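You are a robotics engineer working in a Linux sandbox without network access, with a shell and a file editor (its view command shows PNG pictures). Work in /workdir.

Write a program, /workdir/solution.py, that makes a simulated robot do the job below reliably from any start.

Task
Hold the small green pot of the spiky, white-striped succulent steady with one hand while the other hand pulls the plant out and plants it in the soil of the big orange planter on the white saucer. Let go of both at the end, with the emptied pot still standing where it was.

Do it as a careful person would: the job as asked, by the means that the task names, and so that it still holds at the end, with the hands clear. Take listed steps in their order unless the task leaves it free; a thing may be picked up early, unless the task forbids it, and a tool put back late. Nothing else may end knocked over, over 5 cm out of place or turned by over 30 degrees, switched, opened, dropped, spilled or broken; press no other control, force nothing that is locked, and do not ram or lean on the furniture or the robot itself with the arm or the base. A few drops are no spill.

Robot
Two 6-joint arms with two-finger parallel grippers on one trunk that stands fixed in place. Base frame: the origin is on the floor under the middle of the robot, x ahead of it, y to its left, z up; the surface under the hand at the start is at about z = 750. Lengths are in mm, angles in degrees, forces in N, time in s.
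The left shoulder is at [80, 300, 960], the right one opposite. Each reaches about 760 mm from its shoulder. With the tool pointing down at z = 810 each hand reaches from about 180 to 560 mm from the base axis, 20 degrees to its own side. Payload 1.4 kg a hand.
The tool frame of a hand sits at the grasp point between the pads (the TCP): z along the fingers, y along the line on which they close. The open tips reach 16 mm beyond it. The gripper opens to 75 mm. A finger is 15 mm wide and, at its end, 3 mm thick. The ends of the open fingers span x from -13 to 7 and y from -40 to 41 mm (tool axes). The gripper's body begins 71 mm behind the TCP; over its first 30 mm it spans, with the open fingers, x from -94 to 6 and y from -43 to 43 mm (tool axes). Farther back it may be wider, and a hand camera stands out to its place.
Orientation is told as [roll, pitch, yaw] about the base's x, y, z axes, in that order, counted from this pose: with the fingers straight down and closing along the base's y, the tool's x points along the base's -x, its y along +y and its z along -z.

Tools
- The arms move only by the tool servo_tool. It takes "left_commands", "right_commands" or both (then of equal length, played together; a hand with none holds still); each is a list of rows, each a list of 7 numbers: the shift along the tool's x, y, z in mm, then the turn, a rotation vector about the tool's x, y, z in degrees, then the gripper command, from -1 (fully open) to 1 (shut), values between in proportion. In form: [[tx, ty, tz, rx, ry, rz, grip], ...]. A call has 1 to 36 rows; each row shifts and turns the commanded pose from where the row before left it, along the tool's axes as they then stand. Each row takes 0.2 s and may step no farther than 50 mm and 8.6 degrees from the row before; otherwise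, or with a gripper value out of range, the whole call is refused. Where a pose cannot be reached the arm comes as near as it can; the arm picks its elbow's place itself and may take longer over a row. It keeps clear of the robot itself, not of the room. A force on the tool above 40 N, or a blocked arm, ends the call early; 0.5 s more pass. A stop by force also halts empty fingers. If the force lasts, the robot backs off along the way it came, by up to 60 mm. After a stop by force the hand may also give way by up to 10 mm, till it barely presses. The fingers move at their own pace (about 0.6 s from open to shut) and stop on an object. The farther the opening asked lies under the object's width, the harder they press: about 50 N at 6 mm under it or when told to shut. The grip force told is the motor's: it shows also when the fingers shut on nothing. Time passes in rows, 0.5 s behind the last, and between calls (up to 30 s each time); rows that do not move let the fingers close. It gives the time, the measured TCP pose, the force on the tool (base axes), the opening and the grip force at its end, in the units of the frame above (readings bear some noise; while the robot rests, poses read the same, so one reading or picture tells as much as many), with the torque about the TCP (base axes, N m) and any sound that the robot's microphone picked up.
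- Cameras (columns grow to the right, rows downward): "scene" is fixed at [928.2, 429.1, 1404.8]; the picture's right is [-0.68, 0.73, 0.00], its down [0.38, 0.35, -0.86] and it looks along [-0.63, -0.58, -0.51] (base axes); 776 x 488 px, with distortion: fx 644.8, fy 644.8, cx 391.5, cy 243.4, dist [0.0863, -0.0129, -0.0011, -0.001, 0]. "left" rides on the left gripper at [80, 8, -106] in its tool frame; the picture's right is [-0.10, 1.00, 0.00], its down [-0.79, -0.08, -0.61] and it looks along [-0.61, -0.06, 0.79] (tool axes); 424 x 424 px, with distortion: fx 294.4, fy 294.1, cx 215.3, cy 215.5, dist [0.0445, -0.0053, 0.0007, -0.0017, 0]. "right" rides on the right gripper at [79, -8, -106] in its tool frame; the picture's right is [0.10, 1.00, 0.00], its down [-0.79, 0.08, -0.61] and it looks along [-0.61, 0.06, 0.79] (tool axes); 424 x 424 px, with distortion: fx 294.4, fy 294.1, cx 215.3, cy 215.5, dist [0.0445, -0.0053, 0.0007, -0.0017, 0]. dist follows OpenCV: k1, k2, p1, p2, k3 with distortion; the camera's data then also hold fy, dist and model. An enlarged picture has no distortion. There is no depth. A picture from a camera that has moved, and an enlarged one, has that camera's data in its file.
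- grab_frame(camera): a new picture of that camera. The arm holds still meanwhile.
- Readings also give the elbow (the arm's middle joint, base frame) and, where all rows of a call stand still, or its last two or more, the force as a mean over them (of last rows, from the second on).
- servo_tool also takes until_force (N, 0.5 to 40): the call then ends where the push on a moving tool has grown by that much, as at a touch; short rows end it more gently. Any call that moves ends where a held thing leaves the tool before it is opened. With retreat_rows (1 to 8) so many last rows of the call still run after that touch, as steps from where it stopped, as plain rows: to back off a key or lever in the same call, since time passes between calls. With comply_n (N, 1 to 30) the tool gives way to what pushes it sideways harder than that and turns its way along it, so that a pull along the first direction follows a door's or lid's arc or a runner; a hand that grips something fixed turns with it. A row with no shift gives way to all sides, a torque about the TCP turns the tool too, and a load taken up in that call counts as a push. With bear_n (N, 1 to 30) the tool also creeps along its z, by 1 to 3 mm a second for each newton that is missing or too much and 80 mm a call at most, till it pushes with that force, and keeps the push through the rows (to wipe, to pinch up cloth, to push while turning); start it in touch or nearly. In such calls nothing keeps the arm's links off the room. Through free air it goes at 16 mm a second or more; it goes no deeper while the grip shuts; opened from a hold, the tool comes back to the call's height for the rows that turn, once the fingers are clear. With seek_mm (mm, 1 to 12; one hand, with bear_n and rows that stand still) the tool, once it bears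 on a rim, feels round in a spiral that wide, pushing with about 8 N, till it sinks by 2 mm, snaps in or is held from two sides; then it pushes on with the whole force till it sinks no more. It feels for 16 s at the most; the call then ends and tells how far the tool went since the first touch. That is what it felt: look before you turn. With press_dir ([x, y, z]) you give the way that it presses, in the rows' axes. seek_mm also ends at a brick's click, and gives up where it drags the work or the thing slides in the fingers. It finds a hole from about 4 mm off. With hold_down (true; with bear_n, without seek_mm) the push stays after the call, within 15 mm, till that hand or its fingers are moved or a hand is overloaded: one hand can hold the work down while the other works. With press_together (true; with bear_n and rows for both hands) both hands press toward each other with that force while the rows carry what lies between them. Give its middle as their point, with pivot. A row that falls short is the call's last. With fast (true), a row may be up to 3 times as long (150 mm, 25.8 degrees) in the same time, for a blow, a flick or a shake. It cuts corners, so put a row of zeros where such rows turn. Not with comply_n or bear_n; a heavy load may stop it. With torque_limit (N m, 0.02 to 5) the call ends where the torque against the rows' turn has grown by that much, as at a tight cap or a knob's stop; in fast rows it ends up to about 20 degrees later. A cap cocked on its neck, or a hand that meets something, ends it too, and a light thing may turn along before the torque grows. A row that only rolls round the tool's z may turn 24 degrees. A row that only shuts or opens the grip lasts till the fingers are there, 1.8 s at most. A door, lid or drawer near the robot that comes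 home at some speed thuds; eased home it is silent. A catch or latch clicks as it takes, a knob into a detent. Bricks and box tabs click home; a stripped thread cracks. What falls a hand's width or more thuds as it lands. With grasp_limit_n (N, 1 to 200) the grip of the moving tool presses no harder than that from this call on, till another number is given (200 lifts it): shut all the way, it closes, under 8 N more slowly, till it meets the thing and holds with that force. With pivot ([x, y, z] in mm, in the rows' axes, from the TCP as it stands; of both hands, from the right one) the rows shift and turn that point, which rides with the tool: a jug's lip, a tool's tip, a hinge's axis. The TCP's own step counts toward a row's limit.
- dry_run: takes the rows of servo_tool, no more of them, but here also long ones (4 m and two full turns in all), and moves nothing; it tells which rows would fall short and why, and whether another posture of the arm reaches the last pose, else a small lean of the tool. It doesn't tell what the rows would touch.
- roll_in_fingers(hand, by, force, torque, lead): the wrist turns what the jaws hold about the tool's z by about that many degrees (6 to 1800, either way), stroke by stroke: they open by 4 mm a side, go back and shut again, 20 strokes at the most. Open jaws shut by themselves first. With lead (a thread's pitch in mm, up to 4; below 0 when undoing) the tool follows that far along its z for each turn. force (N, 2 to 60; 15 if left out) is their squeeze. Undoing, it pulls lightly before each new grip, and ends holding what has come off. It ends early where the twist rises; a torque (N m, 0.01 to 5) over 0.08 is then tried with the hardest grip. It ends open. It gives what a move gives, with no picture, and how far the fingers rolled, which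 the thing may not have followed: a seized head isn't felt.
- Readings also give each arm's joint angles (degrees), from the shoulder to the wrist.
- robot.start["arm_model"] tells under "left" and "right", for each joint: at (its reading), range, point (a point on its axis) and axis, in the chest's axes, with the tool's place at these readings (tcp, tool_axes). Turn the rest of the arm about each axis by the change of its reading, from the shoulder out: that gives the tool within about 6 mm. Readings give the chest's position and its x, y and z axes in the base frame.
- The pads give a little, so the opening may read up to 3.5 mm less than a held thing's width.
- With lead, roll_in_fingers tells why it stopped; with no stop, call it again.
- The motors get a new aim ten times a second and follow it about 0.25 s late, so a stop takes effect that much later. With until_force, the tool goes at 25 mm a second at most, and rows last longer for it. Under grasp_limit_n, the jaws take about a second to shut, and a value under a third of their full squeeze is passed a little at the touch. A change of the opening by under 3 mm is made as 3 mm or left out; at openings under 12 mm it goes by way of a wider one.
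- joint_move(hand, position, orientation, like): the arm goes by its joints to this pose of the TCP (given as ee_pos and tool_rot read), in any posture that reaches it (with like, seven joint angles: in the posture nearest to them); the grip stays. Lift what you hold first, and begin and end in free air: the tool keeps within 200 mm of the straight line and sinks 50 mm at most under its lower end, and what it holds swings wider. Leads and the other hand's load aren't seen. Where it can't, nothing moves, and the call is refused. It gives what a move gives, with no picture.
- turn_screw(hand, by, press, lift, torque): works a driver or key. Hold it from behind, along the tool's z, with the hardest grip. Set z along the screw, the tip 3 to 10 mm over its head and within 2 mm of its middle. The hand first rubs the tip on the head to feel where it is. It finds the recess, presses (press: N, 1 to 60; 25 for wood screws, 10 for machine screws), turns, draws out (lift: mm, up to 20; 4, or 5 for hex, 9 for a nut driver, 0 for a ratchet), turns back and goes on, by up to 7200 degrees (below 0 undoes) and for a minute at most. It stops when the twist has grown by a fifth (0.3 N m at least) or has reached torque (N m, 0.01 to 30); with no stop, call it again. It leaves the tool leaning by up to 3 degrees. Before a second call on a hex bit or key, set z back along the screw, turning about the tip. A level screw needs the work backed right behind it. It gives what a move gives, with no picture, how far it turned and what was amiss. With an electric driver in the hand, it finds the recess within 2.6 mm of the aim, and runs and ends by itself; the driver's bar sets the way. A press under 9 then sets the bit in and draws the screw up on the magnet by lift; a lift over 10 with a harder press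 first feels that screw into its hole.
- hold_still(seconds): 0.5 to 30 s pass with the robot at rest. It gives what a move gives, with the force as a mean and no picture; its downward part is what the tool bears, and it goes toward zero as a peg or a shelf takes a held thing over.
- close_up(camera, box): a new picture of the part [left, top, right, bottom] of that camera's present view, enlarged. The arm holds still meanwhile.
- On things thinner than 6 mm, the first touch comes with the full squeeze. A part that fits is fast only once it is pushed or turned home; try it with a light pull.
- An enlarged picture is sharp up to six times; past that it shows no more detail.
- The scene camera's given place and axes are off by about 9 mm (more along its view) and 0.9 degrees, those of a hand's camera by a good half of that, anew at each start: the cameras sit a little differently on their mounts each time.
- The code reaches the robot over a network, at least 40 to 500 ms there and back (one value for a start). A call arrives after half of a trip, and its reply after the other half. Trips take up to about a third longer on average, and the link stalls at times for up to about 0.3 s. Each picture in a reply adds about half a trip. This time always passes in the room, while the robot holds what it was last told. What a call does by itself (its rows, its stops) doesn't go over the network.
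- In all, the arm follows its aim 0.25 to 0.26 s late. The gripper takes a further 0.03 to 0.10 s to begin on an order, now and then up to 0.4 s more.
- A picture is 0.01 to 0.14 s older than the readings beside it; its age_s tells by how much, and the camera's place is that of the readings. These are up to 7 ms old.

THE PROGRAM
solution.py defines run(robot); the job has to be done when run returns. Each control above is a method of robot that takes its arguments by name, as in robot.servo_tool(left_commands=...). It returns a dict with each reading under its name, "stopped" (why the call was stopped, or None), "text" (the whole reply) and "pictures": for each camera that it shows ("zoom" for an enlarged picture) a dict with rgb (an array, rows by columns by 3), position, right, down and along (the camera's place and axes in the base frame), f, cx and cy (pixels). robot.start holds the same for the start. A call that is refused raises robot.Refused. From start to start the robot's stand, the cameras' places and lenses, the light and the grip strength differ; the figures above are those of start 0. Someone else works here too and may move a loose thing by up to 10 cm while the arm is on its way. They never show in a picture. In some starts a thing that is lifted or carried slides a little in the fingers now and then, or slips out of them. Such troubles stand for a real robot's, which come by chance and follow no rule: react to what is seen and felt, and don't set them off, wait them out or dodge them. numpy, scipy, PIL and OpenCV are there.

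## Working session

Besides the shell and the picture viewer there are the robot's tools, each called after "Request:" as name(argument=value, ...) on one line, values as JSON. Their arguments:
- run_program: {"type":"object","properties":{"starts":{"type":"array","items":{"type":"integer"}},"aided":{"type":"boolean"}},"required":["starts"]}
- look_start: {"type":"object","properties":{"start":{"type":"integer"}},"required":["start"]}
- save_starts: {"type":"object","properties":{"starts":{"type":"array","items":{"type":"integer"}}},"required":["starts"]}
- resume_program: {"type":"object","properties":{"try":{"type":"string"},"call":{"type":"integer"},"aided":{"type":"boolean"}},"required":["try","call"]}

Start 0 reads:
time: 0.0
left_ee_pos: [398.4, 303.2, 885.7]
left_tool_rot: [0.3, -0.3, 0.0]
left_force: [-0.1, -0.4, -0.1]
left_ft_torque: [0.02, -0.03, -0.02]
left_gripper_width: 75.0
left_grip_force: 0.1
left_joint angles: [-0.3, 26.7, 0.0, 93.1, 59.9, 90.3, -0.3]
left_elbow: [199.0, 301.0, 1195.9]
right_ee_pos: [397.8, -299.6, 884.7]
right_tool_rot: [-0.3, -0.2, 0.5]
right_force: [-0.9, 0.8, -0.7]
right_ft_torque: [-0.03, -0.01, -0.02]
right_gripper_width: 75.0
right_grip_force: 0.0
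right_joint angles: [0.2, 26.8, 0.0, 93.3, 59.8, 90.3, -0.3]
right_elbow: [198.8, -298.8, 1196.1]
chest position: [-0.1, -0.1, 959.8]
chest axes: [[1.0, 0.0, 0.0], [0.0, 1.0, 0.0], [0.0, 0.0, 1.0]]
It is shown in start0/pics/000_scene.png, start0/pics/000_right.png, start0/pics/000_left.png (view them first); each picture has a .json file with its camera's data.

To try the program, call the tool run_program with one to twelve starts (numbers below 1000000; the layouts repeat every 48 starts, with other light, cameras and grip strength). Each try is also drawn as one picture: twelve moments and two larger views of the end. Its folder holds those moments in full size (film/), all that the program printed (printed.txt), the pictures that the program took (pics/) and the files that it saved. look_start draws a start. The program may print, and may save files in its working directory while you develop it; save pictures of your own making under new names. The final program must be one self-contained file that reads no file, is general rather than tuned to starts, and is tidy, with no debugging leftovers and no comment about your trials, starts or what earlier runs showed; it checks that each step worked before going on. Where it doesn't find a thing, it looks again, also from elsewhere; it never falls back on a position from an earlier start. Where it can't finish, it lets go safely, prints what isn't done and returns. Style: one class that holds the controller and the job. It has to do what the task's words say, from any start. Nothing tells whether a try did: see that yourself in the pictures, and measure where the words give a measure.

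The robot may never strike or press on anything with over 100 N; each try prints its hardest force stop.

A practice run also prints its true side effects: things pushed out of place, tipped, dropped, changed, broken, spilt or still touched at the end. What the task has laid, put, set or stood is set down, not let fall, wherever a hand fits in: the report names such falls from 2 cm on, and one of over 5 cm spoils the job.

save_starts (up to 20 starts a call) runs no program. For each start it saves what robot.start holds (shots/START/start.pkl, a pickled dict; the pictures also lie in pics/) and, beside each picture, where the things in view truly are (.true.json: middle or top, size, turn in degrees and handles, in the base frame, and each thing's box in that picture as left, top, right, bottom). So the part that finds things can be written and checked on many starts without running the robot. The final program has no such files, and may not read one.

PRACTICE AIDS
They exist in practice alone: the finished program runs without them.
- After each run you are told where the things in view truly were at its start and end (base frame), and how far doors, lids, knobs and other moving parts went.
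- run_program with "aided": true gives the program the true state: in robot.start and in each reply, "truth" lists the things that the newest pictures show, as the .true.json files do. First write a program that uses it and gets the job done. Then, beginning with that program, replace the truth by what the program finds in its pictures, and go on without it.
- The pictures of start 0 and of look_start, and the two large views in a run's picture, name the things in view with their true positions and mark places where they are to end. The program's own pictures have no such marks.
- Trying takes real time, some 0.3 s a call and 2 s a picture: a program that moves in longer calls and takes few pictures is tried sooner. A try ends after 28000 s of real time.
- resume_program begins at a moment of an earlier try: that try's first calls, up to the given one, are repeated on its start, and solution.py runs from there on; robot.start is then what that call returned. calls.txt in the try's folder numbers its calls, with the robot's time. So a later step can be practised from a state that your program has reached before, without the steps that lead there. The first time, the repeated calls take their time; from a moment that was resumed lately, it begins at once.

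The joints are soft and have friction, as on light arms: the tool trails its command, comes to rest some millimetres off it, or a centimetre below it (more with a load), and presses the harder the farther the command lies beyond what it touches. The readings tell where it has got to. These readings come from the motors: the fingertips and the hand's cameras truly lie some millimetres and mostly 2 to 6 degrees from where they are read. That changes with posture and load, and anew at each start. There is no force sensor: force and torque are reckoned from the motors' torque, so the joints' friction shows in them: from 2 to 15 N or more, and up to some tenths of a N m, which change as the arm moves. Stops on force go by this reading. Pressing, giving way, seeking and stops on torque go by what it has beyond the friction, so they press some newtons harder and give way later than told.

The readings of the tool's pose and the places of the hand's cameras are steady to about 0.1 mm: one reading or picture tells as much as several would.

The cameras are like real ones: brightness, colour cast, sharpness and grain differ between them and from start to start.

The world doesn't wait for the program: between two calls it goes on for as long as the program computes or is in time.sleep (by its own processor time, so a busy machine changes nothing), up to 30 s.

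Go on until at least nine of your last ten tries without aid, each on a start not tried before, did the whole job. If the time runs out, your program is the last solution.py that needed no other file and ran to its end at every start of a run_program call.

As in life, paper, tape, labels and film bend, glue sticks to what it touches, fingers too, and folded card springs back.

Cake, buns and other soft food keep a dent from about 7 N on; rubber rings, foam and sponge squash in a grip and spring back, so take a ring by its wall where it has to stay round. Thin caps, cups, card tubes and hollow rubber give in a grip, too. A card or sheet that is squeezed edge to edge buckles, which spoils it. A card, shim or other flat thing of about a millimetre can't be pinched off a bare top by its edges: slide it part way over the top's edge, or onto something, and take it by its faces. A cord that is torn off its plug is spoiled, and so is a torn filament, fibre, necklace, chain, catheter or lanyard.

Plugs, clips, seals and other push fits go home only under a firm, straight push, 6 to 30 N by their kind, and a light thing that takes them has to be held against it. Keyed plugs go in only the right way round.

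```bash
cd /workdir; ls -laR . | head -50; cat start0/pics/*.json; nproc; free -g; python3 -c "import numpy, scipy, cv2, PIL; print(numpy.__version__, scipy.__version__, cv2.__version__, PIL.__version__)"; pip list 2>/dev/null
```

```text
.:
total 16
drwxr-xr-x  4 agent agent 4096 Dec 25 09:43 .
drwxr-xr-x 22 root  root  4096 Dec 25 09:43 ..
drwxr-xr-x  2 agent agent 4096 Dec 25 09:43 pics
drwxr-xr-x  3 agent agent 4096 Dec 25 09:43 start0

./pics:
total 8
drwxr-xr-x 2 agent agent 4096 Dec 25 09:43 .
drwxr-xr-x 4 agent agent 4096 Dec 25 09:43 ..

./start0:
total 12
drwxr-xr-x 3 agent agent 4096 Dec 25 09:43 .
drwxr-xr-x 4 agent agent 4096 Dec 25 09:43 ..
drwxr-xr-x 2 agent agent 4096 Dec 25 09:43 pics

./start0/pics:
total 996
drwxr-xr-x 2 agent agent   4096 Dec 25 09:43 .
drwxr-xr-x 3 agent agent   4096 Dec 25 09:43 ..
-rw-r--r-- 1 agent agent    271 Jan  1  1970 000_left.json
-rw-r--r-- 1 agent agent 205662 Jan  1  1970 000_left.png
-rw-r--r-- 1 agent agent    276 Jan  1  1970 000_right.json
-rw-r--r-- 1 agent agent 236567 Jan  1  1970 000_right.png
-rw-r--r-- 1 agent agent    274 Jan  1  1970 000_scene.json
-rw-r--r-- 1 agent agent 552913 Jan  1  1970 000_scene.png
{"position": [317.4, 310.1, 991.6], "right": [0.097, 0.9953, 0.0058], "down": [0.784, -0.08, 0.6156], "along": [0.6131, -0.0551, -0.7881], "f": 294.4, "cx": 215.3, "cy": 215.5, "fy": 294.1, "dist": [0.0445, -0.0053, 0.0007, -0.0017, 0], "model": "radial", "age_s": 0.043}{"position": [318.0, -307.4, 991.3], "right": [-0.1061, 0.9943, -0.0058], "down": [0.7846, 0.0873, 0.6139], "along": [0.6109, 0.0607, -0.7893], "f": 294.4, "cx": 215.3, "cy": 215.5, "fy": 294.1, "dist": [0.0445, -0.0053, 0.0007, -0.0017, 0], "model": "radial", "age_s": 0.033}{"position": [928.2, 429.1, 1404.8], "right": [-0.6783, 0.7348, 0.0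], "down": [0.378, 0.3489, -0.8576], "along": [-0.6301, -0.5817, -0.5144], "f": 644.8, "cx": 391.5, "cy": 243.4, "fy": 644.8, "dist": [0.0863, -0.0129, -0.0011, -0.001, 0], "model": "radial", "age_s": 0.031}2
               total        used        free      shared  buff/cache   available
Mem:               3           0           3           0           0           3
Swap:              0           0           0
2.3.5 1.16.1 4.12.0 12.3.0
```

View /workdir/start0/pics/000_scene.png

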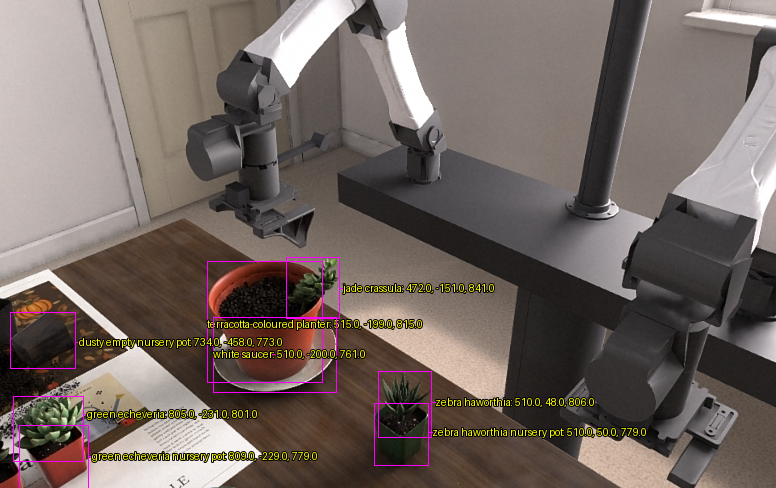

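View /workdir/start0/pics/000_right.png

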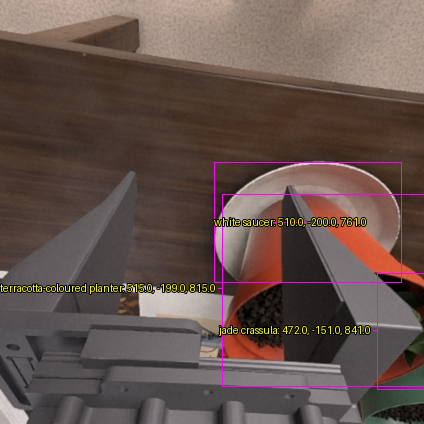

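View /workdir/start0/pics/000_left.png

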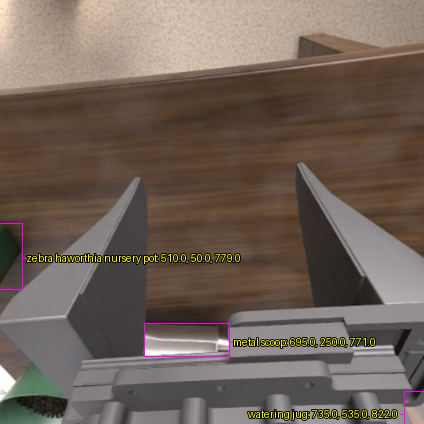

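Request:
save_starts(starts=[0,1,2,3,4,5,6,7,8,9,10,11,12,13,14,15,16,17,18,19])

```text
shots/0: start.pkl, pics/000_scene.true.json, pics/000_right.true.json, pics/000_left.true.json
shots/1: start.pkl, pics/000_scene.true.json, pics/000_right.true.json, pics/000_left.true.json
shots/2: start.pkl, pics/000_scene.true.json, pics/000_right.true.json, pics/000_left.true.json
shots/3: start.pkl, pics/000_scene.true.json, pics/000_right.true.json, pics/000_left.true.json
shots/4: start.pkl, pics/000_scene.true.json, pics/000_right.true.json, pics/000_left.true.json
shots/5: start.pkl, pics/000_scene.true.json, pics/000_right.true.json, pics/000_left.true.json
shots/6: start.pkl, pics/000_scene.true.json, pics/000_right.true.json, pics/000_left.true.json
shots/7: start.pkl, pics/000_scene.true.json, pics/000_right.true.json, pics/000_left.true.json
shots/8: start.pkl, pics/000_scene.true.json, pics/000_right.true.json, pics/000_left.true.json
shots/9: start.pkl, pics/000_scene.true.json, pics/000_right.true.json, pics/000_left.true.json
shots/10: start.pkl, pics/000_scene.true.json, pics/000_right.true.json, pics/000_left.true.json
shots/11: start.pkl, pics/000_scene.true.json, pics/000_right.true.json, pics/000_left.true.json
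shots/12: start.pkl, pics/000_scene.true.json, pics/000_right.true.json, pics/000_left.true.json
shots/13: start.pkl, pics/000_scene.true.json, pics/000_right.true.json, pics/000_left.true.json
shots/14: start.pkl, pics/000_scene.true.json, pics/000_right.true.json, pics/000_left.true.json
shots/15: start.pkl, pics/000_scene.true.json, pics/000_right.true.json, pics/000_left.true.json
shots/16: start.pkl, pics/000_scene.true.json, pics/000_right.true.json, pics/000_left.true.json
shots/17: start.pkl, pics/000_scene.true.json, pics/000_right.true.json, pics/000_left.true.json
shots/18: start.pkl, pics/000_scene.true.json, pics/000_right.true.json, pics/000_left.true.json
shots/19: start.pkl, pics/000_scene.true.json, pics/000_right.true.json, pics/000_left.true.json
```

Request:
look_start(start=1)

```text
time: 0.0
left_ee_pos: [393.8, 300.3, 890.8]
left_tool_rot: [-0.4, 0.8, 0.0]
left_force: [0.2, -0.5, -0.2]
left_ft_torque: [0.0, 0.02, -0.04]
left_gripper_width: 75.0
left_grip_force: 0.0
left_joint angles: [-0.2, 26.5, 0.0, 92.4, 61.9, 89.6, -0.3]
left_elbow: [198.0, 300.1, 1195.8]
right_ee_pos: [396.9, -303.4, 884.4]
right_tool_rot: [-0.4, 0.0, -0.1]
right_force: [0.2, -0.2, -0.6]
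right_ft_torque: [0.01, -0.03, -0.02]
right_gripper_width: 75.0
right_grip_force: 0.2
right_joint angles: [-0.3, 26.8, 0.0, 93.3, 59.9, 90.4, -0.2]
right_elbow: [198.9, -301.0, 1196.1]
chest position: [-0.1, -0.1, 960.0]
chest axes: [[1.0, 0.0, 0.0], [0.0, 1.0, 0.0], [0.0, 0.0, 1.0]]
pictures: runs/002_start1/pics/000_scene.png, runs/002_start1/pics/000_right.png, runs/002_start1/pics/000_left.png
```

```bash
cd /workdir; ls shots/0 shots/0/pics; cat shots/0/pics/000_scene.true.json; echo; cat shots/0/pics/000_left.true.json; python3 -c "
import pickle
d=pickle.load(open('shots/0/start.pkl','rb'))
for k,v in d.items():
    if k=='pictures':
        for c,p in v.items(): print(c,{a:(b if a!='rgb' else b.shape) for a,b in p.items()})
    else: print(k,repr(v))
"
```

```text
shots/0:
pics
start.pkl

shots/0/pics:
000_left.json
000_left.png
000_left.true.json
000_right.json
000_right.png
000_right.true.json
000_scene.json
000_scene.png
000_scene.true.json
{"time_s": 0.0, "things": [{"name": "zebra haworthia nursery pot", "centre": [510.0, 50.0, 779.0], "size": [51.0, 51.0, 58.0], "yaw": -90.0, "tilt": 0, "foot_top_z": [750.0, 808.0], "box": [374, 403, 428, 465]}, {"name": "zebra haworthia", "centre": [510.0, 48.0, 806.0], "size": [63.0, 61.0, 106.0], "yaw": -90.0, "tilt": 0, "foot_top_z": [753.0, 859.0], "box": [378, 371, 431, 437]}, {"name": "terracotta-coloured planter", "centre": [515.0, -199.0, 815.0], "size": [155.0, 155.0, 121.0], "yaw": -90.0, "tilt": 0, "foot_top_z": [754.0, 875.0], "box": [207, 261, 322, 382]}, {"name": "jade crassula", "centre": [472.0, -151.0, 841.0], "size": [82.0, 85.0, 167.0], "yaw": -90.0, "tilt": 0, "foot_top_z": [757.0, 925.0], "box": [286, 257, 339, 318]}, {"name": "white saucer", "centre": [510.0, -200.0, 761.0], "size": [179.0, 176.0, 22.0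], "yaw": -90.0, "tilt": 0, "foot_top_z": [750.0, 772.0], "box": [213, 317, 336, 392]}, {"name": "metal scoop", "centre": [695.0, 250.0, 771.0], "size": [219.0, 75.0, 41.0], "yaw": 82.0, "tilt": 0, "foot_top_z": [750.0, 791.0], "handles": [[703.0, 315.0, 775.0]]}, {"name": "dusty empty nursery pot", "centre": [734.0, -458.0, 773.0], "size": [51.0, 51.0, 58.0], "yaw": -82.0, "tilt": 85, "foot_top_z": [745.0, 801.0], "box": [10, 312, 75, 368]}, {"name": "watering jug", "centre": [735.0, 535.0, 822.0], "size": [173.0, 120.0, 145.0], "yaw": 110.0, "tilt": 0, "foot_top_z": [750.0, 895.0], "handles": [[708.0, 611.0, 830.0]]}, {"name": "green echeveria", "centre": [805.0, -231.0, 801.0], "size": [72.0, 78.0, 96.0], "yaw": -89.0, "tilt": 0, "foot_top_z": [753.0, 849.0], "box": [13, 396, 83, 461]}, {"name": "green echeveria nursery pot", "centre": [809.0, -229.0, 779.0], "size": [51.0, 51.0, 58.0], "yaw": -89.0, "tilt": 0, "foot_top_z": [750.0, 808.0], "box": [19, 425, 88, 490]}]}
{"time_s": 0.0, "things": [{"name": "zebra haworthia nursery pot", "centre": [510.0, 50.0, 779.0], "size": [51.0, 51.0, 58.0], "yaw": -90.0, "tilt": 0, "foot_top_z": [750.0, 808.0], "box": [-3, 223, 22, 289]}, {"name": "zebra haworthia", "centre": [510.0, 48.0, 806.0], "size": [63.0, 61.0, 106.0], "yaw": -90.0, "tilt": 0, "foot_top_z": [753.0, 859.0]}, {"name": "terracotta-coloured planter", "centre": [515.0, -199.0, 815.0], "size": [155.0, 155.0, 121.0], "yaw": -90.0, "tilt": 0, "foot_top_z": [754.0, 875.0]}, {"name": "jade crassula", "centre": [472.0, -151.0, 841.0], "size": [82.0, 85.0, 167.0], "yaw": -90.0, "tilt": 0, "foot_top_z": [757.0, 925.0]}, {"name": "white saucer", "centre": [510.0, -200.0, 761.0], "size": [179.0, 176.0, 22.0], "yaw": -90.0, "tilt": 0, "foot_top_z": [750.0, 772.0]}, {"name":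 "metal scoop", "centre": [695.0, 250.0, 771.0], "size": [219.0, 75.0, 41.0], "yaw": 82.0, "tilt": 0, "foot_top_z": [750.0, 791.0], "handles": [[703.0, 315.0, 775.0]], "box": [144, 323, 229, 356]}, {"name": "dusty empty nursery pot", "centre": [734.0, -458.0, 773.0], "size": [51.0, 51.0, 58.0], "yaw": -82.0, "tilt": 85, "foot_top_z": [745.0, 801.0]}, {"name": "watering jug", "centre": [735.0, 535.0, 822.0], "size": [173.0, 120.0, 145.0], "yaw": 110.0, "tilt": 0, "foot_top_z": [750.0, 895.0], "handles": [[708.0, 611.0, 830.0]], "box": [404, 391, 435, 436]}, {"name": "green echeveria", "centre": [805.0, -231.0, 801.0], "size": [72.0, 78.0, 96.0], "yaw": -89.0, "tilt": 0, "foot_top_z": [753.0, 849.0]}, {"name": "green echeveria nursery pot", "centre": [809.0, -229.0, 779.0], "size": [51.0, 51.0, 58.0], "yaw": -89.0, "tilt": 0, "foot_top_z": [750.0, 808.0]}]}stopped None
text 'time: 0.0\nleft_ee_pos: [398.4, 303.2, 885.7]\nleft_tool_rot: [0.3, -0.3, 0.0]\nleft_force: [-0.1, -0.4, -0.1]\nleft_ft_torque: [0.02, -0.03, -0.02]\nleft_gripper_width: 75.0\nleft_grip_force: 0.1\nleft_joint angles: [-0.3, 26.7, 0.0, 93.1, 59.9, 90.3, -0.3]\nleft_elbow: [199.0, 301.0, 1195.9]\nright_ee_pos: [397.8, -299.6, 884.7]\nright_tool_rot: [-0.3, -0.2, 0.5]\nright_force: [-0.9, 0.8, -0.7]\nright_ft_torque: [-0.03, -0.01, -0.02]\nright_gripper_width: 75.0\nright_grip_force: 0.0\nright_joint angles: [0.2, 26.8, 0.0, 93.3, 59.8, 90.3, -0.3]\nright_elbow: [198.8, -298.8, 1196.1]\nchest position: [-0.1, -0.1, 959.8]\nchest axes: [[1.0, 0.0, 0.0], [0.0, 1.0, 0.0], [0.0, 0.0, 1.0]]'
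time 0.0
left_ee_pos [398.4, 303.2, 885.7]
left_tool_rot [0.3, -0.3, 0.0]
left_force [-0.1, -0.4, -0.1]
left_ft_torque [0.02, -0.03, -0.02]
left_gripper_width 75.0
left_grip_force 0.1
left_joint angles [-0.3, 26.7, 0.0, 93.1, 59.9, 90.3, -0.3]
left_elbow [199.0, 301.0, 1195.9]
right_ee_pos [397.8, -299.6, 884.7]
right_tool_rot [-0.3, -0.2, 0.5]
right_force [-0.9, 0.8, -0.7]
right_ft_torque [-0.03, -0.01, -0.02]
right_gripper_width 75.0
right_grip_force 0.0
right_joint angles [0.2, 26.8, 0.0, 93.3, 59.8, 90.3, -0.3]
right_elbow [198.8, -298.8, 1196.1]
chest position [-0.1, -0.1, 959.8]
chest axes [[1.0, 0.0, 0.0], [0.0, 1.0, 0.0], [0.0, 0.0, 1.0]]
scene {'position': array([ 928.2,  429.1, 1404.8]), 'right': array([-0.6783,  0.7348,  0.    ]), 'down': array([ 0.378 ,  0.3489, -0.8576]), 'along': array([-0.6301, -0.5817, -0.5144]), 'f': 644.8, 'cx': 391.5, 'cy': 243.4, 'fy': 644.8, 'dist': array([ 0.0863, -0.0129, -0.0011, -0.001 ,  0.    ]), 'model': 'radial', 'age_s': 0.031, 'rgb': (488, 776, 3)}
right {'position': array([ 318. , -307.4,  991.3]), 'right': array([-0.1061,  0.9943, -0.0058]), 'down': array([0.7846, 0.0873, 0.6139]), 'along': array([ 0.6109,  0.0607, -0.7893]), 'f': 294.4, 'cx': 215.3, 'cy': 215.5, 'fy': 294.1, 'dist': array([ 0.0445, -0.0053,  0.0007, -0.0017,  0.    ]), 'model': 'radial', 'age_s': 0.033, 'rgb': (424, 424, 3)}
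left {'position': array([317.4, 310.1, 991.6]), 'right': array([0.097 , 0.9953, 0.0058]), 'down': array([ 0.784 , -0.08  ,  0.6156]), 'along': array([ 0.6131, -0.0551, -0.7881]), 'f': 294.4, 'cx': 215.3, 'cy': 215.5, 'fy': 294.1, 'dist': array([ 0.0445, -0.0053,  0.0007, -0.0017,  0.    ]), 'model': 'radial', 'age_s': 0.043, 'rgb': (424, 424, 3)}
arm_model {'left': {'at': [-0.33, 26.68, 0.0, 93.11, 59.89, 90.31, -0.29], 'range': [[-148.0, 173.0], [-88.0, 118.0], [0.0, 0.0], [2.0, 175.0], [-88.0, 88.0], [2.0, 178.0], [-118.0, 118.0]], 'point': [[60.0, 300.0, -40.9], [80.0, 300.1, 0.0], [80.0, 300.1, 0.0], [198.6, 300.8, 235.9], [441.0, 302.2, 166.2], [480.9, 302.4, 92.4], [441.6, 302.4, 56.9]], 'axis': [[0.0, 0.0, -1.0], [-0.0058, 1.0, 0.0], [0.0, 0.0, 0.0], [-0.0058, 1.0, 0.0], [-0.0058, 1.0, 0.0], [1.0, 0.0058, 0.0054], [-0.0054, -0.0054, 1.0]], 'slides': [False, False, False, False, False, False, False], 'tcp': [398.3, 303.1, -74.3], 'tool_axes': [[-1.0, -0.0008, -0.0054], [-0.0008, 1.0, 0.0054], [0.0054, 0.0054, -1.0]]}, 'right': {'at': [0.24, 26.79, 0.0, 93.26, 59.8, 90.31, -0.27], 'range': [[-148.0, 173.0], [-88.0, 118.0], [0.0, 0.0], [2.0, 175.0], [-88.0, 88.0], [2.0, 178.0], [-118.0, 118.0]], 'point': [[60.0, -300.0, -40.9], [80.0, -299.9, 0.0], [80.0, -299.9, 0.0], [199.0, -299.4, 235.7], [441.1, -298.4, 165.0], [480.8, -298.2, 91.1], [441.4, -298.6, 55.7]], 'axis': [[0.0, 0.0, 1.0], [-0.0042, 1.0, 0.0], [0.0, 0.0, 0.0], [-0.0042, 1.0, 0.0], [-0.0042, 1.0, 0.0], [-1.0, -0.0042, -0.0027], [0.0027, -0.0054, -1.0]], 'slides': [False, False, False, False, False, False, False], 'tcp': [397.8, -299.7, -75.5], 'tool_axes': [[-1.0, -0.009, -0.0027], [-0.009, 0.9999, -0.0054], [0.0027, -0.0054, -1.0]]}}
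```

Request:
save_starts(starts=[20,21,22,23,24,25,26,27,28,29,30,31,32,33,34,35,36,37,38,39])

```text
shots/20: start.pkl, pics/000_scene.true.json, pics/000_right.true.json, pics/000_left.true.json
shots/21: start.pkl, pics/000_scene.true.json, pics/000_right.true.json, pics/000_left.true.json
shots/22: start.pkl, pics/000_scene.true.json, pics/000_right.true.json, pics/000_left.true.json
shots/23: start.pkl, pics/000_scene.true.json, pics/000_right.true.json, pics/000_left.true.json
shots/24: start.pkl, pics/000_scene.true.json, pics/000_right.true.json, pics/000_left.true.json
shots/25: start.pkl, pics/000_scene.true.json, pics/000_right.true.json, pics/000_left.true.json
shots/26: start.pkl, pics/000_scene.true.json, pics/000_right.true.json, pics/000_left.true.json
shots/27: start.pkl, pics/000_scene.true.json, pics/000_right.true.json, pics/000_left.true.json
shots/28: start.pkl, pics/000_scene.true.json, pics/000_right.true.json, pics/000_left.true.json
shots/29: start.pkl, pics/000_scene.true.json, pics/000_right.true.json, pics/000_left.true.json
shots/30: start.pkl, pics/000_scene.true.json, pics/000_right.true.json, pics/000_left.true.json
shots/31: start.pkl, pics/000_scene.true.json, pics/000_right.true.json, pics/000_left.true.json
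shots/32: start.pkl, pics/000_scene.true.json, pics/000_right.true.json, pics/000_left.true.json
shots/33: start.pkl, pics/000_scene.true.json, pics/000_right.true.json, pics/000_left.true.json
shots/34: start.pkl, pics/000_scene.true.json, pics/000_right.true.json, pics/000_left.true.json
shots/35: start.pkl, pics/000_scene.true.json, pics/000_right.true.json, pics/000_left.true.json
shots/36: start.pkl, pics/000_scene.true.json, pics/000_right.true.json, pics/000_left.true.json
shots/37: start.pkl, pics/000_scene.true.json, pics/000_right.true.json, pics/000_left.true.json
shots/38: start.pkl, pics/000_scene.true.json, pics/000_right.true.json, pics/000_left.true.json
shots/39: start.pkl, pics/000_scene.true.json, pics/000_right.true.json, pics/000_left.true.json
```

Request:
save_starts(starts=[40,41,42,43,44,45,46,47,48,49,50,51,52,53,54,55,56,57,58,59])

```text
shots/40: start.pkl, pics/000_scene.true.json, pics/000_right.true.json, pics/000_left.true.json
shots/41: start.pkl, pics/000_scene.true.json, pics/000_right.true.json, pics/000_left.true.json
shots/42: start.pkl, pics/000_scene.true.json, pics/000_right.true.json, pics/000_left.true.json
shots/43: start.pkl, pics/000_scene.true.json, pics/000_right.true.json, pics/000_left.true.json
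shots/44: start.pkl, pics/000_scene.true.json, pics/000_right.true.json, pics/000_left.true.json
shots/45: start.pkl, pics/000_scene.true.json, pics/000_right.true.json, pics/000_left.true.json
shots/46: start.pkl, pics/000_scene.true.json, pics/000_right.true.json, pics/000_left.true.json
shots/47: start.pkl, pics/000_scene.true.json, pics/000_right.true.json, pics/000_left.true.json
shots/48: start.pkl, pics/000_scene.true.json, pics/000_right.true.json, pics/000_left.true.json
shots/49: start.pkl, pics/000_scene.true.json, pics/000_right.true.json, pics/000_left.true.json
shots/50: start.pkl, pics/000_scene.true.json, pics/000_right.true.json, pics/000_left.true.json
shots/51: start.pkl, pics/000_scene.true.json, pics/000_right.true.json, pics/000_left.true.json
shots/52: start.pkl, pics/000_scene.true.json, pics/000_right.true.json, pics/000_left.true.json
shots/53: start.pkl, pics/000_scene.true.json, pics/000_right.true.json, pics/000_left.true.json
shots/54: start.pkl, pics/000_scene.true.json, pics/000_right.true.json, pics/000_left.true.json
shots/55: start.pkl, pics/000_scene.true.json, pics/000_right.true.json, pics/000_left.true.json
shots/56: start.pkl, pics/000_scene.true.json, pics/000_right.true.json, pics/000_left.true.json
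shots/57: start.pkl, pics/000_scene.true.json, pics/000_right.true.json, pics/000_left.true.json
shots/58: start.pkl, pics/000_scene.true.json, pics/000_right.true.json, pics/000_left.true.json
shots/59: start.pkl, pics/000_scene.true.json, pics/000_right.true.json, pics/000_left.true.json
```

```bash
cd /workdir; mkdir -p dev; cat > dev/tab.py <<'E'
import json,pickle,numpy as np
for s in range(60):
    t=json.load(open(f'shots/{s}/pics/000_scene.true.json'))['things']
    d=pickle.load(open(f'shots/{s}/start.pkl','rb'))
    g={x['name']:x for x in t}
    def f(n):
        x=g.get(n)
        return '-' if x is None else f"{x['centre']} {x['size']} y{x['yaw']} {x['foot_top_z']}"
    print(s,'POT',f('zebra haworthia nursery pot'),'PL',f('zebra haworthia'),'\n    PLANTER',f('terracotta-coloured planter'),'JADE',f('jade crassula'), 'cam',d['pictures']['scene']['position'])
E
python3 dev/tab.py | sed 's/\.0//g'
cat > dev/mont.py <<'E'
import sys,cv2,numpy as np,pickle
a=[int(x) for x in sys.argv[2:]]
ims=[]
for s in a:
    d=pickle.load(open(f'shots/{s}/start.pkl','rb'))
    im=d['pictures']['scene']['rgb'][:,:,::-1].copy()
    cv2.putText(im,str(s),(10,30),0,1,(0,0,255),2)
    ims.append(cv2.resize(im,None,fx=.66,fy=.66,interpolation=cv2.INTER_AREA))
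rows=[np.hstack(ims[i:i+3]) for i in range(0,len(ims),3)]
cv2.imwrite(sys.argv[1],np.vstack(rows))
E
python3 dev/mont.py dev/m0.png 0 1 2 3 4 5 6 7 8 9 10 11
```

```text
0 POT [510, 50, 779] [51, 51, 58] y-90 [750, 808] PL [510, 48, 806] [63, 61, 106] y-90 [753, 859] 
    PLANTER [515, -199, 815] [155, 155, 121] y-90 [754, 875] JADE [472, -151, 841] [82, 85, 167] y-90 [757, 925] cam [ 928.2  429.1 1404.8]
1 POT [610, 150, 779] [51, 51, 58] y-90 [750, 808] PL [610, 148, 806] [63, 61, 106] y-90 [753, 859] 
    PLANTER [615, -99, 815] [155, 155, 121] y-90 [754, 875] JADE [572, -51, 841] [82, 85, 167] y-90 [757, 925] cam [ -80.2 -650.9 2229.1]
2 POT [510, 150, 779] [51, 51, 58] y-90 [750, 808] PL [510, 148, 806] [63, 61, 106] y-90 [753, 859] 
    PLANTER [515, -99, 815] [155, 155, 121] y-90 [754, 875] JADE [472, -51, 841] [82, 85, 167] y-90 [757, 925] cam [1093.3 -346.  1772.2]
3 POT [610, 100, 779] [51, 51, 58] y-90 [750, 808] PL [610, 98, 806] [63, 61, 106] y-90 [753, 859] 
    PLANTER [615, -149, 815] [155, 155, 121] y-90 [754, 875] JADE [572, -101, 841] [82, 85, 167] y-90 [757, 925] cam [ 479.3 -584.3 1485.2]
4 POT [510, 100, 779] [51, 51, 58] y-90 [750, 808] PL [510, 98, 806] [63, 61, 106] y-90 [753, 859] 
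    PLANTER [515, -149, 815] [155, 155, 121] y-90 [754, 875] JADE [472, -101, 841] [82, 85, 167] y-90 [757, 925] cam [ 714.4  312.4 1607.4]
5 POT [560, 100, 779] [51, 51, 58] y-90 [750, 808] PL [560, 98, 806] [63, 61, 106] y-90 [753, 859] 
    PLANTER [565, -149, 815] [155, 155, 121] y-90 [754, 875] JADE [522, -101, 841] [82, 85, 167] y-90 [757, 925] cam [ 894.2 -361.9 1492.8]
6 POT [510, 50, 779] [51, 51, 58] y-90 [750, 808] PL [510, 48, 806] [63, 61, 106] y-90 [753, 859] 
    PLANTER [515, -199, 815] [155, 155, 121] y-90 [754, 875] JADE [472, -151, 841] [82, 85, 167] y-90 [757, 925] cam [ 897.9  355.9 1492.5]
7 POT [610, 150, 779] [51, 51, 58] y-90 [750, 808] PL [610, 148, 806] [63, 61, 106] y-90 [753, 859] 
    PLANTER [615, -99, 815] [155, 155, 121] y-90 [754, 875] JADE [572, -51, 841] [82, 85, 167] y-90 [757, 925] cam [ 904.  -373.  1522.7]
8 POT [510, 150, 779] [51, 51, 58] y-90 [750, 808] PL [510, 148, 806] [63, 61, 106] y-90 [753, 859] 
    PLANTER [515, -99, 815] [155, 155, 121] y-90 [754, 875] JADE [472, -51, 841] [82, 85, 167] y-90 [757, 925] cam [ 232.8 -409.  1591.1]
9 POT [610, 100, 779] [51, 51, 58] y-90 [750, 808] PL [610, 98, 806] [63, 61, 106] y-90 [753, 859] 
    PLANTER [615, -149, 815] [155, 155, 121] y-90 [754, 875] JADE [572, -101, 841] [82, 85, 167] y-90 [757, 925] cam [ 784.4 -541.5 1456.1]
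10 POT [510, 100, 779] [51, 51, 58] y-90 [750, 808] PL [510, 98, 806] [63, 61, 106] y-90 [753, 859] 
    PLANTER [515, -149, 815] [155, 155, 121] y-90 [754, 875] JADE [472, -101, 841] [82, 85, 167] y-90 [757, 925] cam [1168.9 -323.7 1725.9]
11 POT [560, 100, 779] [51, 51, 58] y-90 [750, 808] PL [560, 98, 806] [63, 61, 106] y-90 [753, 859] 
    PLANTER [565, -149, 815] [155, 155, 121] y-90 [754, 875] JADE [522, -101, 841] [82, 85, 167] y-90 [757, 925] cam [1039.1 -328.  1350.7]
12 POT [510, 50, 779] [51, 51, 58] y-90 [750, 808] PL [510, 48, 806] [63, 61, 106] y-90 [753, 859] 
    PLANTER [515, -199, 815] [155, 155, 121] y-90 [754, 875] JADE [472, -151, 841] [82, 85, 167] y-90 [757, 925] cam [ 898.2  418.5 1442.9]
13 POT [610, 150, 779] [51, 51, 58] y-90 [750, 808] PL [610, 148, 806] [63, 61, 106] y-90 [753, 859] 
    PLANTER [615, -99, 815] [155, 155, 121] y-90 [754, 875] JADE [572, -51, 841] [82, 85, 167] y-90 [757, 925] cam [1022.3 -309.  1465.7]
14 POT [510, 150, 779] [51, 51, 58] y-90 [750, 808] PL [510, 148, 806] [63, 61, 106] y-90 [753, 859] 
    PLANTER [515, -99, 815] [155, 155, 121] y-90 [754, 875] JADE [472, -51, 841] [82, 85, 167] y-90 [757, 925] cam [ 886.  -252.3 1507.2]
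15 POT [610, 100, 779] [51, 51, 58] y-90 [750, 808] PL [610, 98, 806] [63, 61, 106] y-90 [753, 859] 
    PLANTER [615, -149, 815] [155, 155, 121] y-90 [754, 875] JADE [572, -101, 841] [82, 85, 167] y-90 [757, 925] cam [ 911.2 -304.1 1561.2]
16 POT [510, 100, 779] [51, 51, 58] y-90 [750, 808] PL [510, 98, 806] [63, 61, 106] y-90 [753, 859] 
    PLANTER [515, -149, 815] [155, 155, 121] y-90 [754, 875] JADE [472, -101, 841] [82, 85, 167] y-90 [757, 925] cam [1044.9    7.6 1403.3]
17 POT [560, 100, 779] [51, 51, 58] y-90 [750, 808] PL [560, 98, 806] [63, 61, 106] y-90 [753, 859] 
    PLANTER [565, -149, 815] [155, 155, 121] y-90 [754, 875] JADE [522, -101, 841] [82, 85, 167] y-90 [757, 925] cam [ 821.3 -360.9 1548. ]
18 POT [510, 50, 779] [51, 51, 58] y-90 [750, 808] PL [510, 48, 806] [63, 61, 106] y-90 [753, 859] 
    PLANTER [515, -199, 815] [155, 155, 121] y-90 [754, 875] JADE [472, -151, 841] [82, 85, 167] y-90 [757, 925] cam [1042.6 -291.6 1360.2]
19 POT [610, 150, 779] [51, 51, 58] y-90 [750, 808] PL [610, 148, 806] [63, 61, 106] y-90 [753, 859] 
    PLANTER [615, -99, 815] [155, 155, 121] y-90 [754, 875] JADE [572, -51, 841] [82, 85, 167] y-90 [757, 925] cam [ 101.  -518.1 1892.1]
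20 POT [510, 150, 779] [51, 51, 58] y-90 [750, 808] PL [510, 148, 806] [63, 61, 106] y-90 [753, 859] 
    PLANTER [515, -99, 815] [155, 155, 121] y-90 [754, 875] JADE [472, -51, 841] [82, 85, 167] y-90 [757, 925] cam [ 905.2 -150.6 1523.1]
21 POT [610, 100, 779] [51, 51, 58] y-90 [750, 808] PL [610, 98, 806] [63, 61, 106] y-90 [753, 859] 
    PLANTER [615, -149, 815] [155, 155, 121] y-90 [754, 875] JADE [572, -101, 841] [82, 85, 167] y-90 [757, 925] cam [ 848.4  500.4 1457.7]
22 POT [510, 100, 779] [51, 51, 58] y-90 [750, 808] PL [510, 98, 806] [63, 61, 106] y-90 [753, 859] 
    PLANTER [515, -149, 815] [155, 155, 121] y-90 [754, 875] JADE [472, -101, 841] [82, 85, 167] y-90 [757, 925] cam [ 240.5 -408.1 1606.9]
23 POT [560, 100, 779] [51, 51, 58] y-90 [750, 808] PL [560, 98, 806] [63, 61, 106] y-90 [753, 859] 
    PLANTER [565, -149, 815] [155, 155, 121] y-90 [754, 875] JADE [522, -101, 841] [82, 85, 167] y-90 [757, 925] cam [ 600.4  895.7 1629.4]
24 POT [510, 50, 779] [51, 51, 58] y-90 [750, 808] PL [510, 48, 806] [63, 61, 106] y-90 [753, 859] 
    PLANTER [515, -199, 815] [155, 155, 121] y-90 [754, 875] JADE [472, -151, 841] [82, 85, 167] y-90 [757, 925] cam [ 534.9  438.7 1632.1]
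25 POT [610, 150, 779] [51, 51, 58] y-90 [750, 808] PL [610, 148, 806] [63, 61, 106] y-90 [753, 859] 
    PLANTER [615, -99, 815] [155, 155, 121] y-90 [754, 875] JADE [572, -51, 841] [82, 85, 167] y-90 [757, 925] cam [ 554.5  438.3 1613.7]
26 POT [510, 150, 779] [51, 51, 58] y-90 [750, 808] PL [510, 148, 806] [63, 61, 106] y-90 [753, 859] 
    PLANTER [515, -99, 815] [155, 155, 121] y-90 [754, 875] JADE [472, -51, 841] [82, 85, 167] y-90 [757, 925] cam [ 945.8 -234.6 1456.5]
27 POT [610, 100, 779] [51, 51, 58] y-90 [750, 808] PL [610, 98, 806] [63, 61, 106] y-90 [753, 859] 
    PLANTER [615, -149, 815] [155, 155, 121] y-90 [754, 875] JADE [572, -101, 841] [82, 85, 167] y-90 [757, 925] cam [1033.4  333.2 1431.5]
28 POT [510, 100, 779] [51, 51, 58] y-90 [750, 808] PL [510, 98, 806] [63, 61, 106] y-90 [753, 859] 
    PLANTER [515, -149, 815] [155, 155, 121] y-90 [754, 875] JADE [472, -101, 841] [82, 85, 167] y-90 [757, 925] cam [ 996.3  326.  1344.1]
29 POT [560, 100, 779] [51, 51, 58] y-90 [750, 808] PL [560, 98, 806] [63, 61, 106] y-90 [753, 859] 
    PLANTER [565, -149, 815] [155, 155, 121] y-90 [754, 875] JADE [522, -101, 841] [82, 85, 167] y-90 [757, 925] cam [1004.3 -389.8 1344. ]
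30 POT [610, 150, 779] [51, 51, 58] y-90 [750, 808] PL [610, 148, 806] [63, 61, 106] y-90 [753, 859] 
    PLANTER [615, -99, 815] [155, 155, 121] y-90 [754, 875] JADE [572, -51, 841] [82, 85, 167] y-90 [757, 925] cam [ 231.  -588.4 1898.2]
31 POT [510, 150, 779] [51, 51, 58] y-90 [750, 808] PL [510, 148, 806] [63, 61, 106] y-90 [753, 859] 
    PLANTER [515, -99, 815] [155, 155, 121] y-90 [754, 875] JADE [472, -51, 841] [82, 85, 167] y-90 [757, 925] cam [ 797.4 -290.  1555.8]
32 POT [610, 100, 779] [51, 51, 58] y-90 [750, 808] PL [610, 98, 806] [63, 61, 106] y-90 [753, 859] 
    PLANTER [615, -149, 815] [155, 155, 121] y-90 [754, 875] JADE [572, -101, 841] [82, 85, 167] y-90 [757, 925] cam [1086.  -338.3 1357.3]
33 POT [510, 100, 779] [51, 51, 58] y-90 [750, 808] PL [510, 98, 806] [63, 61, 106] y-90 [753, 859] 
    PLANTER [515, -149, 815] [155, 155, 121] y-90 [754, 875] JADE [472, -101, 841] [82, 85, 167] y-90 [757, 925] cam [1052.2  -39.4 1385.7]
34 POT [560, 100, 779] [51, 51, 58] y-90 [750, 808] PL [560, 98, 806] [63, 61, 106] y-90 [753, 859] 
    PLANTER [565, -149, 815] [155, 155, 121] y-90 [754, 875] JADE [522, -101, 841] [82, 85, 167] y-90 [757, 925] cam [ 646.7  510.8 1515.7]
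35 POT [610, 100, 779] [51, 51, 58] y-90 [750, 808] PL [610, 98, 806] [63, 61, 106] y-90 [753, 859] 
    PLANTER [615, -149, 815] [155, 155, 121] y-90 [754, 875] JADE [572, -101, 841] [82, 85, 167] y-90 [757, 925] cam [ 936.8 -622.  1804. ]
36 POT [510, 100, 779] [51, 51, 58] y-90 [750, 808] PL [510, 98, 806] [63, 61, 106] y-90 [753, 859] 
    PLANTER [515, -149, 815] [155, 155, 121] y-90 [754, 875] JADE [472, -101, 841] [82, 85, 167] y-90 [757, 925] cam [ 837.3 -369.6 1493.1]
37 POT [560, 100, 779] [51, 51, 58] y-90 [750, 808] PL [560, 98, 806] [63, 61, 106] y-90 [753, 859] 
    PLANTER [565, -149, 815] [155, 155, 121] y-90 [754, 875] JADE [522, -101, 841] [82, 85, 167] y-90 [757, 925] cam [ 926.2 -396.8 1435.1]
38 POT [610, 100, 779] [51, 51, 58] y-90 [750, 808] PL [610, 98, 806] [63, 61, 106] y-90 [753, 859] 
    PLANTER [615, -149, 815] [155, 155, 121] y-90 [754, 875] JADE [572, -101, 841] [82, 85, 167] y-90 [757, 925] cam [ 803.1 -514.8 1476.5]
39 POT [510, 100, 779] [51, 51, 58] y-90 [750, 808] PL [510, 98, 806] [63, 61, 106] y-90 [753, 859] 
    PLANTER [515, -149, 815] [155, 155, 121] y-90 [754, 875] JADE [472, -101, 841] [82, 85, 167] y-90 [757, 925] cam [ 588.8  508.4 1516.6]
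40 POT [560, 100, 779] [51, 51, 58] y-90 [750, 808] PL [560, 98, 806] [63, 61, 106] y-90 [753, 859] 
    PLANTER [565, -149, 815] [155, 155, 121] y-90 [754, 875] JADE [522, -101, 841] [82, 85, 167] y-90 [757, 925] cam [ 890.3  436.  1429. ]
41 POT [510, 100, 779] [51, 51, 58] y-90 [750, 808] PL [510, 98, 806] [63, 61, 106] y-90 [753, 859] 
    PLANTER [515, -149, 815] [155, 155, 121] y-90 [754, 875] JADE [472, -101, 841] [82, 85, 167] y-90 [757, 925] cam [ 871.7 -673.6 1737.5]
42 POT [560, 100, 779] [51, 51, 58] y-90 [750, 808] PL [560, 98, 806] [63, 61, 106] y-90 [753, 859] 
    PLANTER [565, -149, 815] [155, 155, 121] y-90 [754, 875] JADE [522, -101, 841] [82, 85, 167] y-90 [757, 925] cam [1022.9 -803.  2133.8]
43 POT [510, 100, 779] [51, 51, 58] y-90 [750, 808] PL [510, 98, 806] [63, 61, 106] y-90 [753, 859] 
    PLANTER [515, -149, 815] [155, 155, 121] y-90 [754, 875] JADE [472, -101, 841] [82, 85, 167] y-90 [757, 925] cam [1041.   -85.1 1398.1]
44 POT [560, 100, 779] [51, 51, 58] y-90 [750, 808] PL [560, 98, 806] [63, 61, 106] y-90 [753, 859] 
    PLANTER [565, -149, 815] [155, 155, 121] y-90 [754, 875] JADE [522, -101, 841] [82, 85, 167] y-90 [757, 925] cam [ 913.6  394.6 1450.3]
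45 POT [560, 100, 779] [51, 51, 58] y-90 [750, 808] PL [560, 98, 806] [63, 61, 106] y-90 [753, 859] 
    PLANTER [565, -149, 815] [155, 155, 121] y-90 [754, 875] JADE [522, -101, 841] [82, 85, 167] y-90 [757, 925] cam [ 863.5 -449.5 1446.6]
46 POT [560, 100, 779] [51, 51, 58] y-90 [750, 808] PL [560, 98, 806] [63, 61, 106] y-90 [753, 859] 
    PLANTER [565, -149, 815] [155, 155, 121] y-90 [754, 875] JADE [522, -101, 841] [82, 85, 167] y-90 [757, 925] cam [ 893.9 -378.7 1480.9]
47 POT [560, 100, 779] [51, 51, 58] y-90 [750, 808] PL [560, 98, 806] [63, 61, 106] y-90 [753, 859] 
    PLANTER [565, -149, 815] [155, 155, 121] y-90 [754, 875] JADE [522, -101, 841] [82, 85, 167] y-90 [757, 925] cam [ 903.8  395.1 1456.6]
48 POT [510, 50, 779] [51, 51, 58] y-90 [750, 808] PL [510, 48, 806] [63, 61, 106] y-90 [753, 859] 
    PLANTER [515, -199, 815] [155, 155, 121] y-90 [754, 875] JADE [472, -151, 841] [82, 85, 167] y-90 [757, 925] cam [ 788.3  459.  1507.8]
49 POT [610, 150, 779] [51, 51, 58] y-90 [750, 808] PL [610, 148, 806] [63, 61, 106] y-90 [753, 859] 
    PLANTER [615, -99, 815] [155, 155, 121] y-90 [754, 875] JADE [572, -51, 841] [82, 85, 167] y-90 [757, 925] cam [ 375.4 -486.8 1569.6]
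50 POT [510, 150, 779] [51, 51, 58] y-90 [750, 808] PL [510, 148, 806] [63, 61, 106] y-90 [753, 859] 
    PLANTER [515, -99, 815] [155, 155, 121] y-90 [754, 875] JADE [472, -51, 841] [82, 85, 167] y-90 [757, 925] cam [ 721.9 -422.6 1517.2]
51 POT [610, 100, 779] [51, 51, 58] y-90 [750, 808] PL [610, 98, 806] [63, 61, 106] y-90 [753, 859] 
    PLANTER [615, -149, 815] [155, 155, 121] y-90 [754, 875] JADE [572, -101, 841] [82, 85, 167] y-90 [757, 925] cam [ 912.  -413.2 1492.9]
52 POT [510, 100, 779] [51, 51, 58] y-90 [750, 808] PL [510, 98, 806] [63, 61, 106] y-90 [753, 859] 
    PLANTER [515, -149, 815] [155, 155, 121] y-90 [754, 875] JADE [472, -101, 841] [82, 85, 167] y-90 [757, 925] cam [ 878.  -300.5 1502.7]
53 POT [560, 100, 779] [51, 51, 58] y-90 [750, 808] PL [560, 98, 806] [63, 61, 106] y-90 [753, 859] 
    PLANTER [565, -149, 815] [155, 155, 121] y-90 [754, 875] JADE [522, -101, 841] [82, 85, 167] y-90 [757, 925] cam [ 852.7 -346.6 1535.7]
54 POT [510, 50, 779] [51, 51, 58] y-90 [750, 808] PL [510, 48, 806] [63, 61, 106] y-90 [753, 859] 
    PLANTER [515, -199, 815] [155, 155, 121] y-90 [754, 875] JADE [472, -151, 841] [82, 85, 167] y-90 [757, 925] cam [ 918.7  545.5 1848.8]
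55 POT [610, 150, 779] [51, 51, 58] y-90 [750, 808] PL [610, 148, 806] [63, 61, 106] y-90 [753, 859] 
    PLANTER [615, -99, 815] [155, 155, 121] y-90 [754, 875] JADE [572, -51, 841] [82, 85, 167] y-90 [757, 925] cam [ 290.3 -462.7 1557.7]
56 POT [510, 150, 779] [51, 51, 58] y-90 [750, 808] PL [510, 148, 806] [63, 61, 106] y-90 [753, 859] 
    PLANTER [515, -99, 815] [155, 155, 121] y-90 [754, 875] JADE [472, -51, 841] [82, 85, 167] y-90 [757, 925] cam [ 232.7 -423.2 1579.9]
57 POT [610, 100, 779] [51, 51, 58] y-90 [750, 808] PL [610, 98, 806] [63, 61, 106] y-90 [753, 859] 
    PLANTER [615, -149, 815] [155, 155, 121] y-90 [754, 875] JADE [572, -101, 841] [82, 85, 167] y-90 [757, 925] cam [ 695.1  551.1 1485.6]
58 POT [510, 100, 779] [51, 51, 58] y-90 [750, 808] PL [510, 98, 806] [63, 61, 106] y-90 [753, 859] 
    PLANTER [515, -149, 815] [155, 155, 121] y-90 [754, 875] JADE [472, -101, 841] [82, 85, 167] y-90 [757, 925] cam [ 861.1 -387.8 1458.1]
59 POT [560, 100, 779] [51, 51, 58] y-90 [750, 808] PL [560, 98, 806] [63, 61, 106] y-90 [753, 859] 
    PLANTER [565, -149, 815] [155, 155, 121] y-90 [754, 875] JADE [522, -101, 841] [82, 85, 167] y-90 [757, 925] cam [1090.6 -197.4 1358.2]
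```

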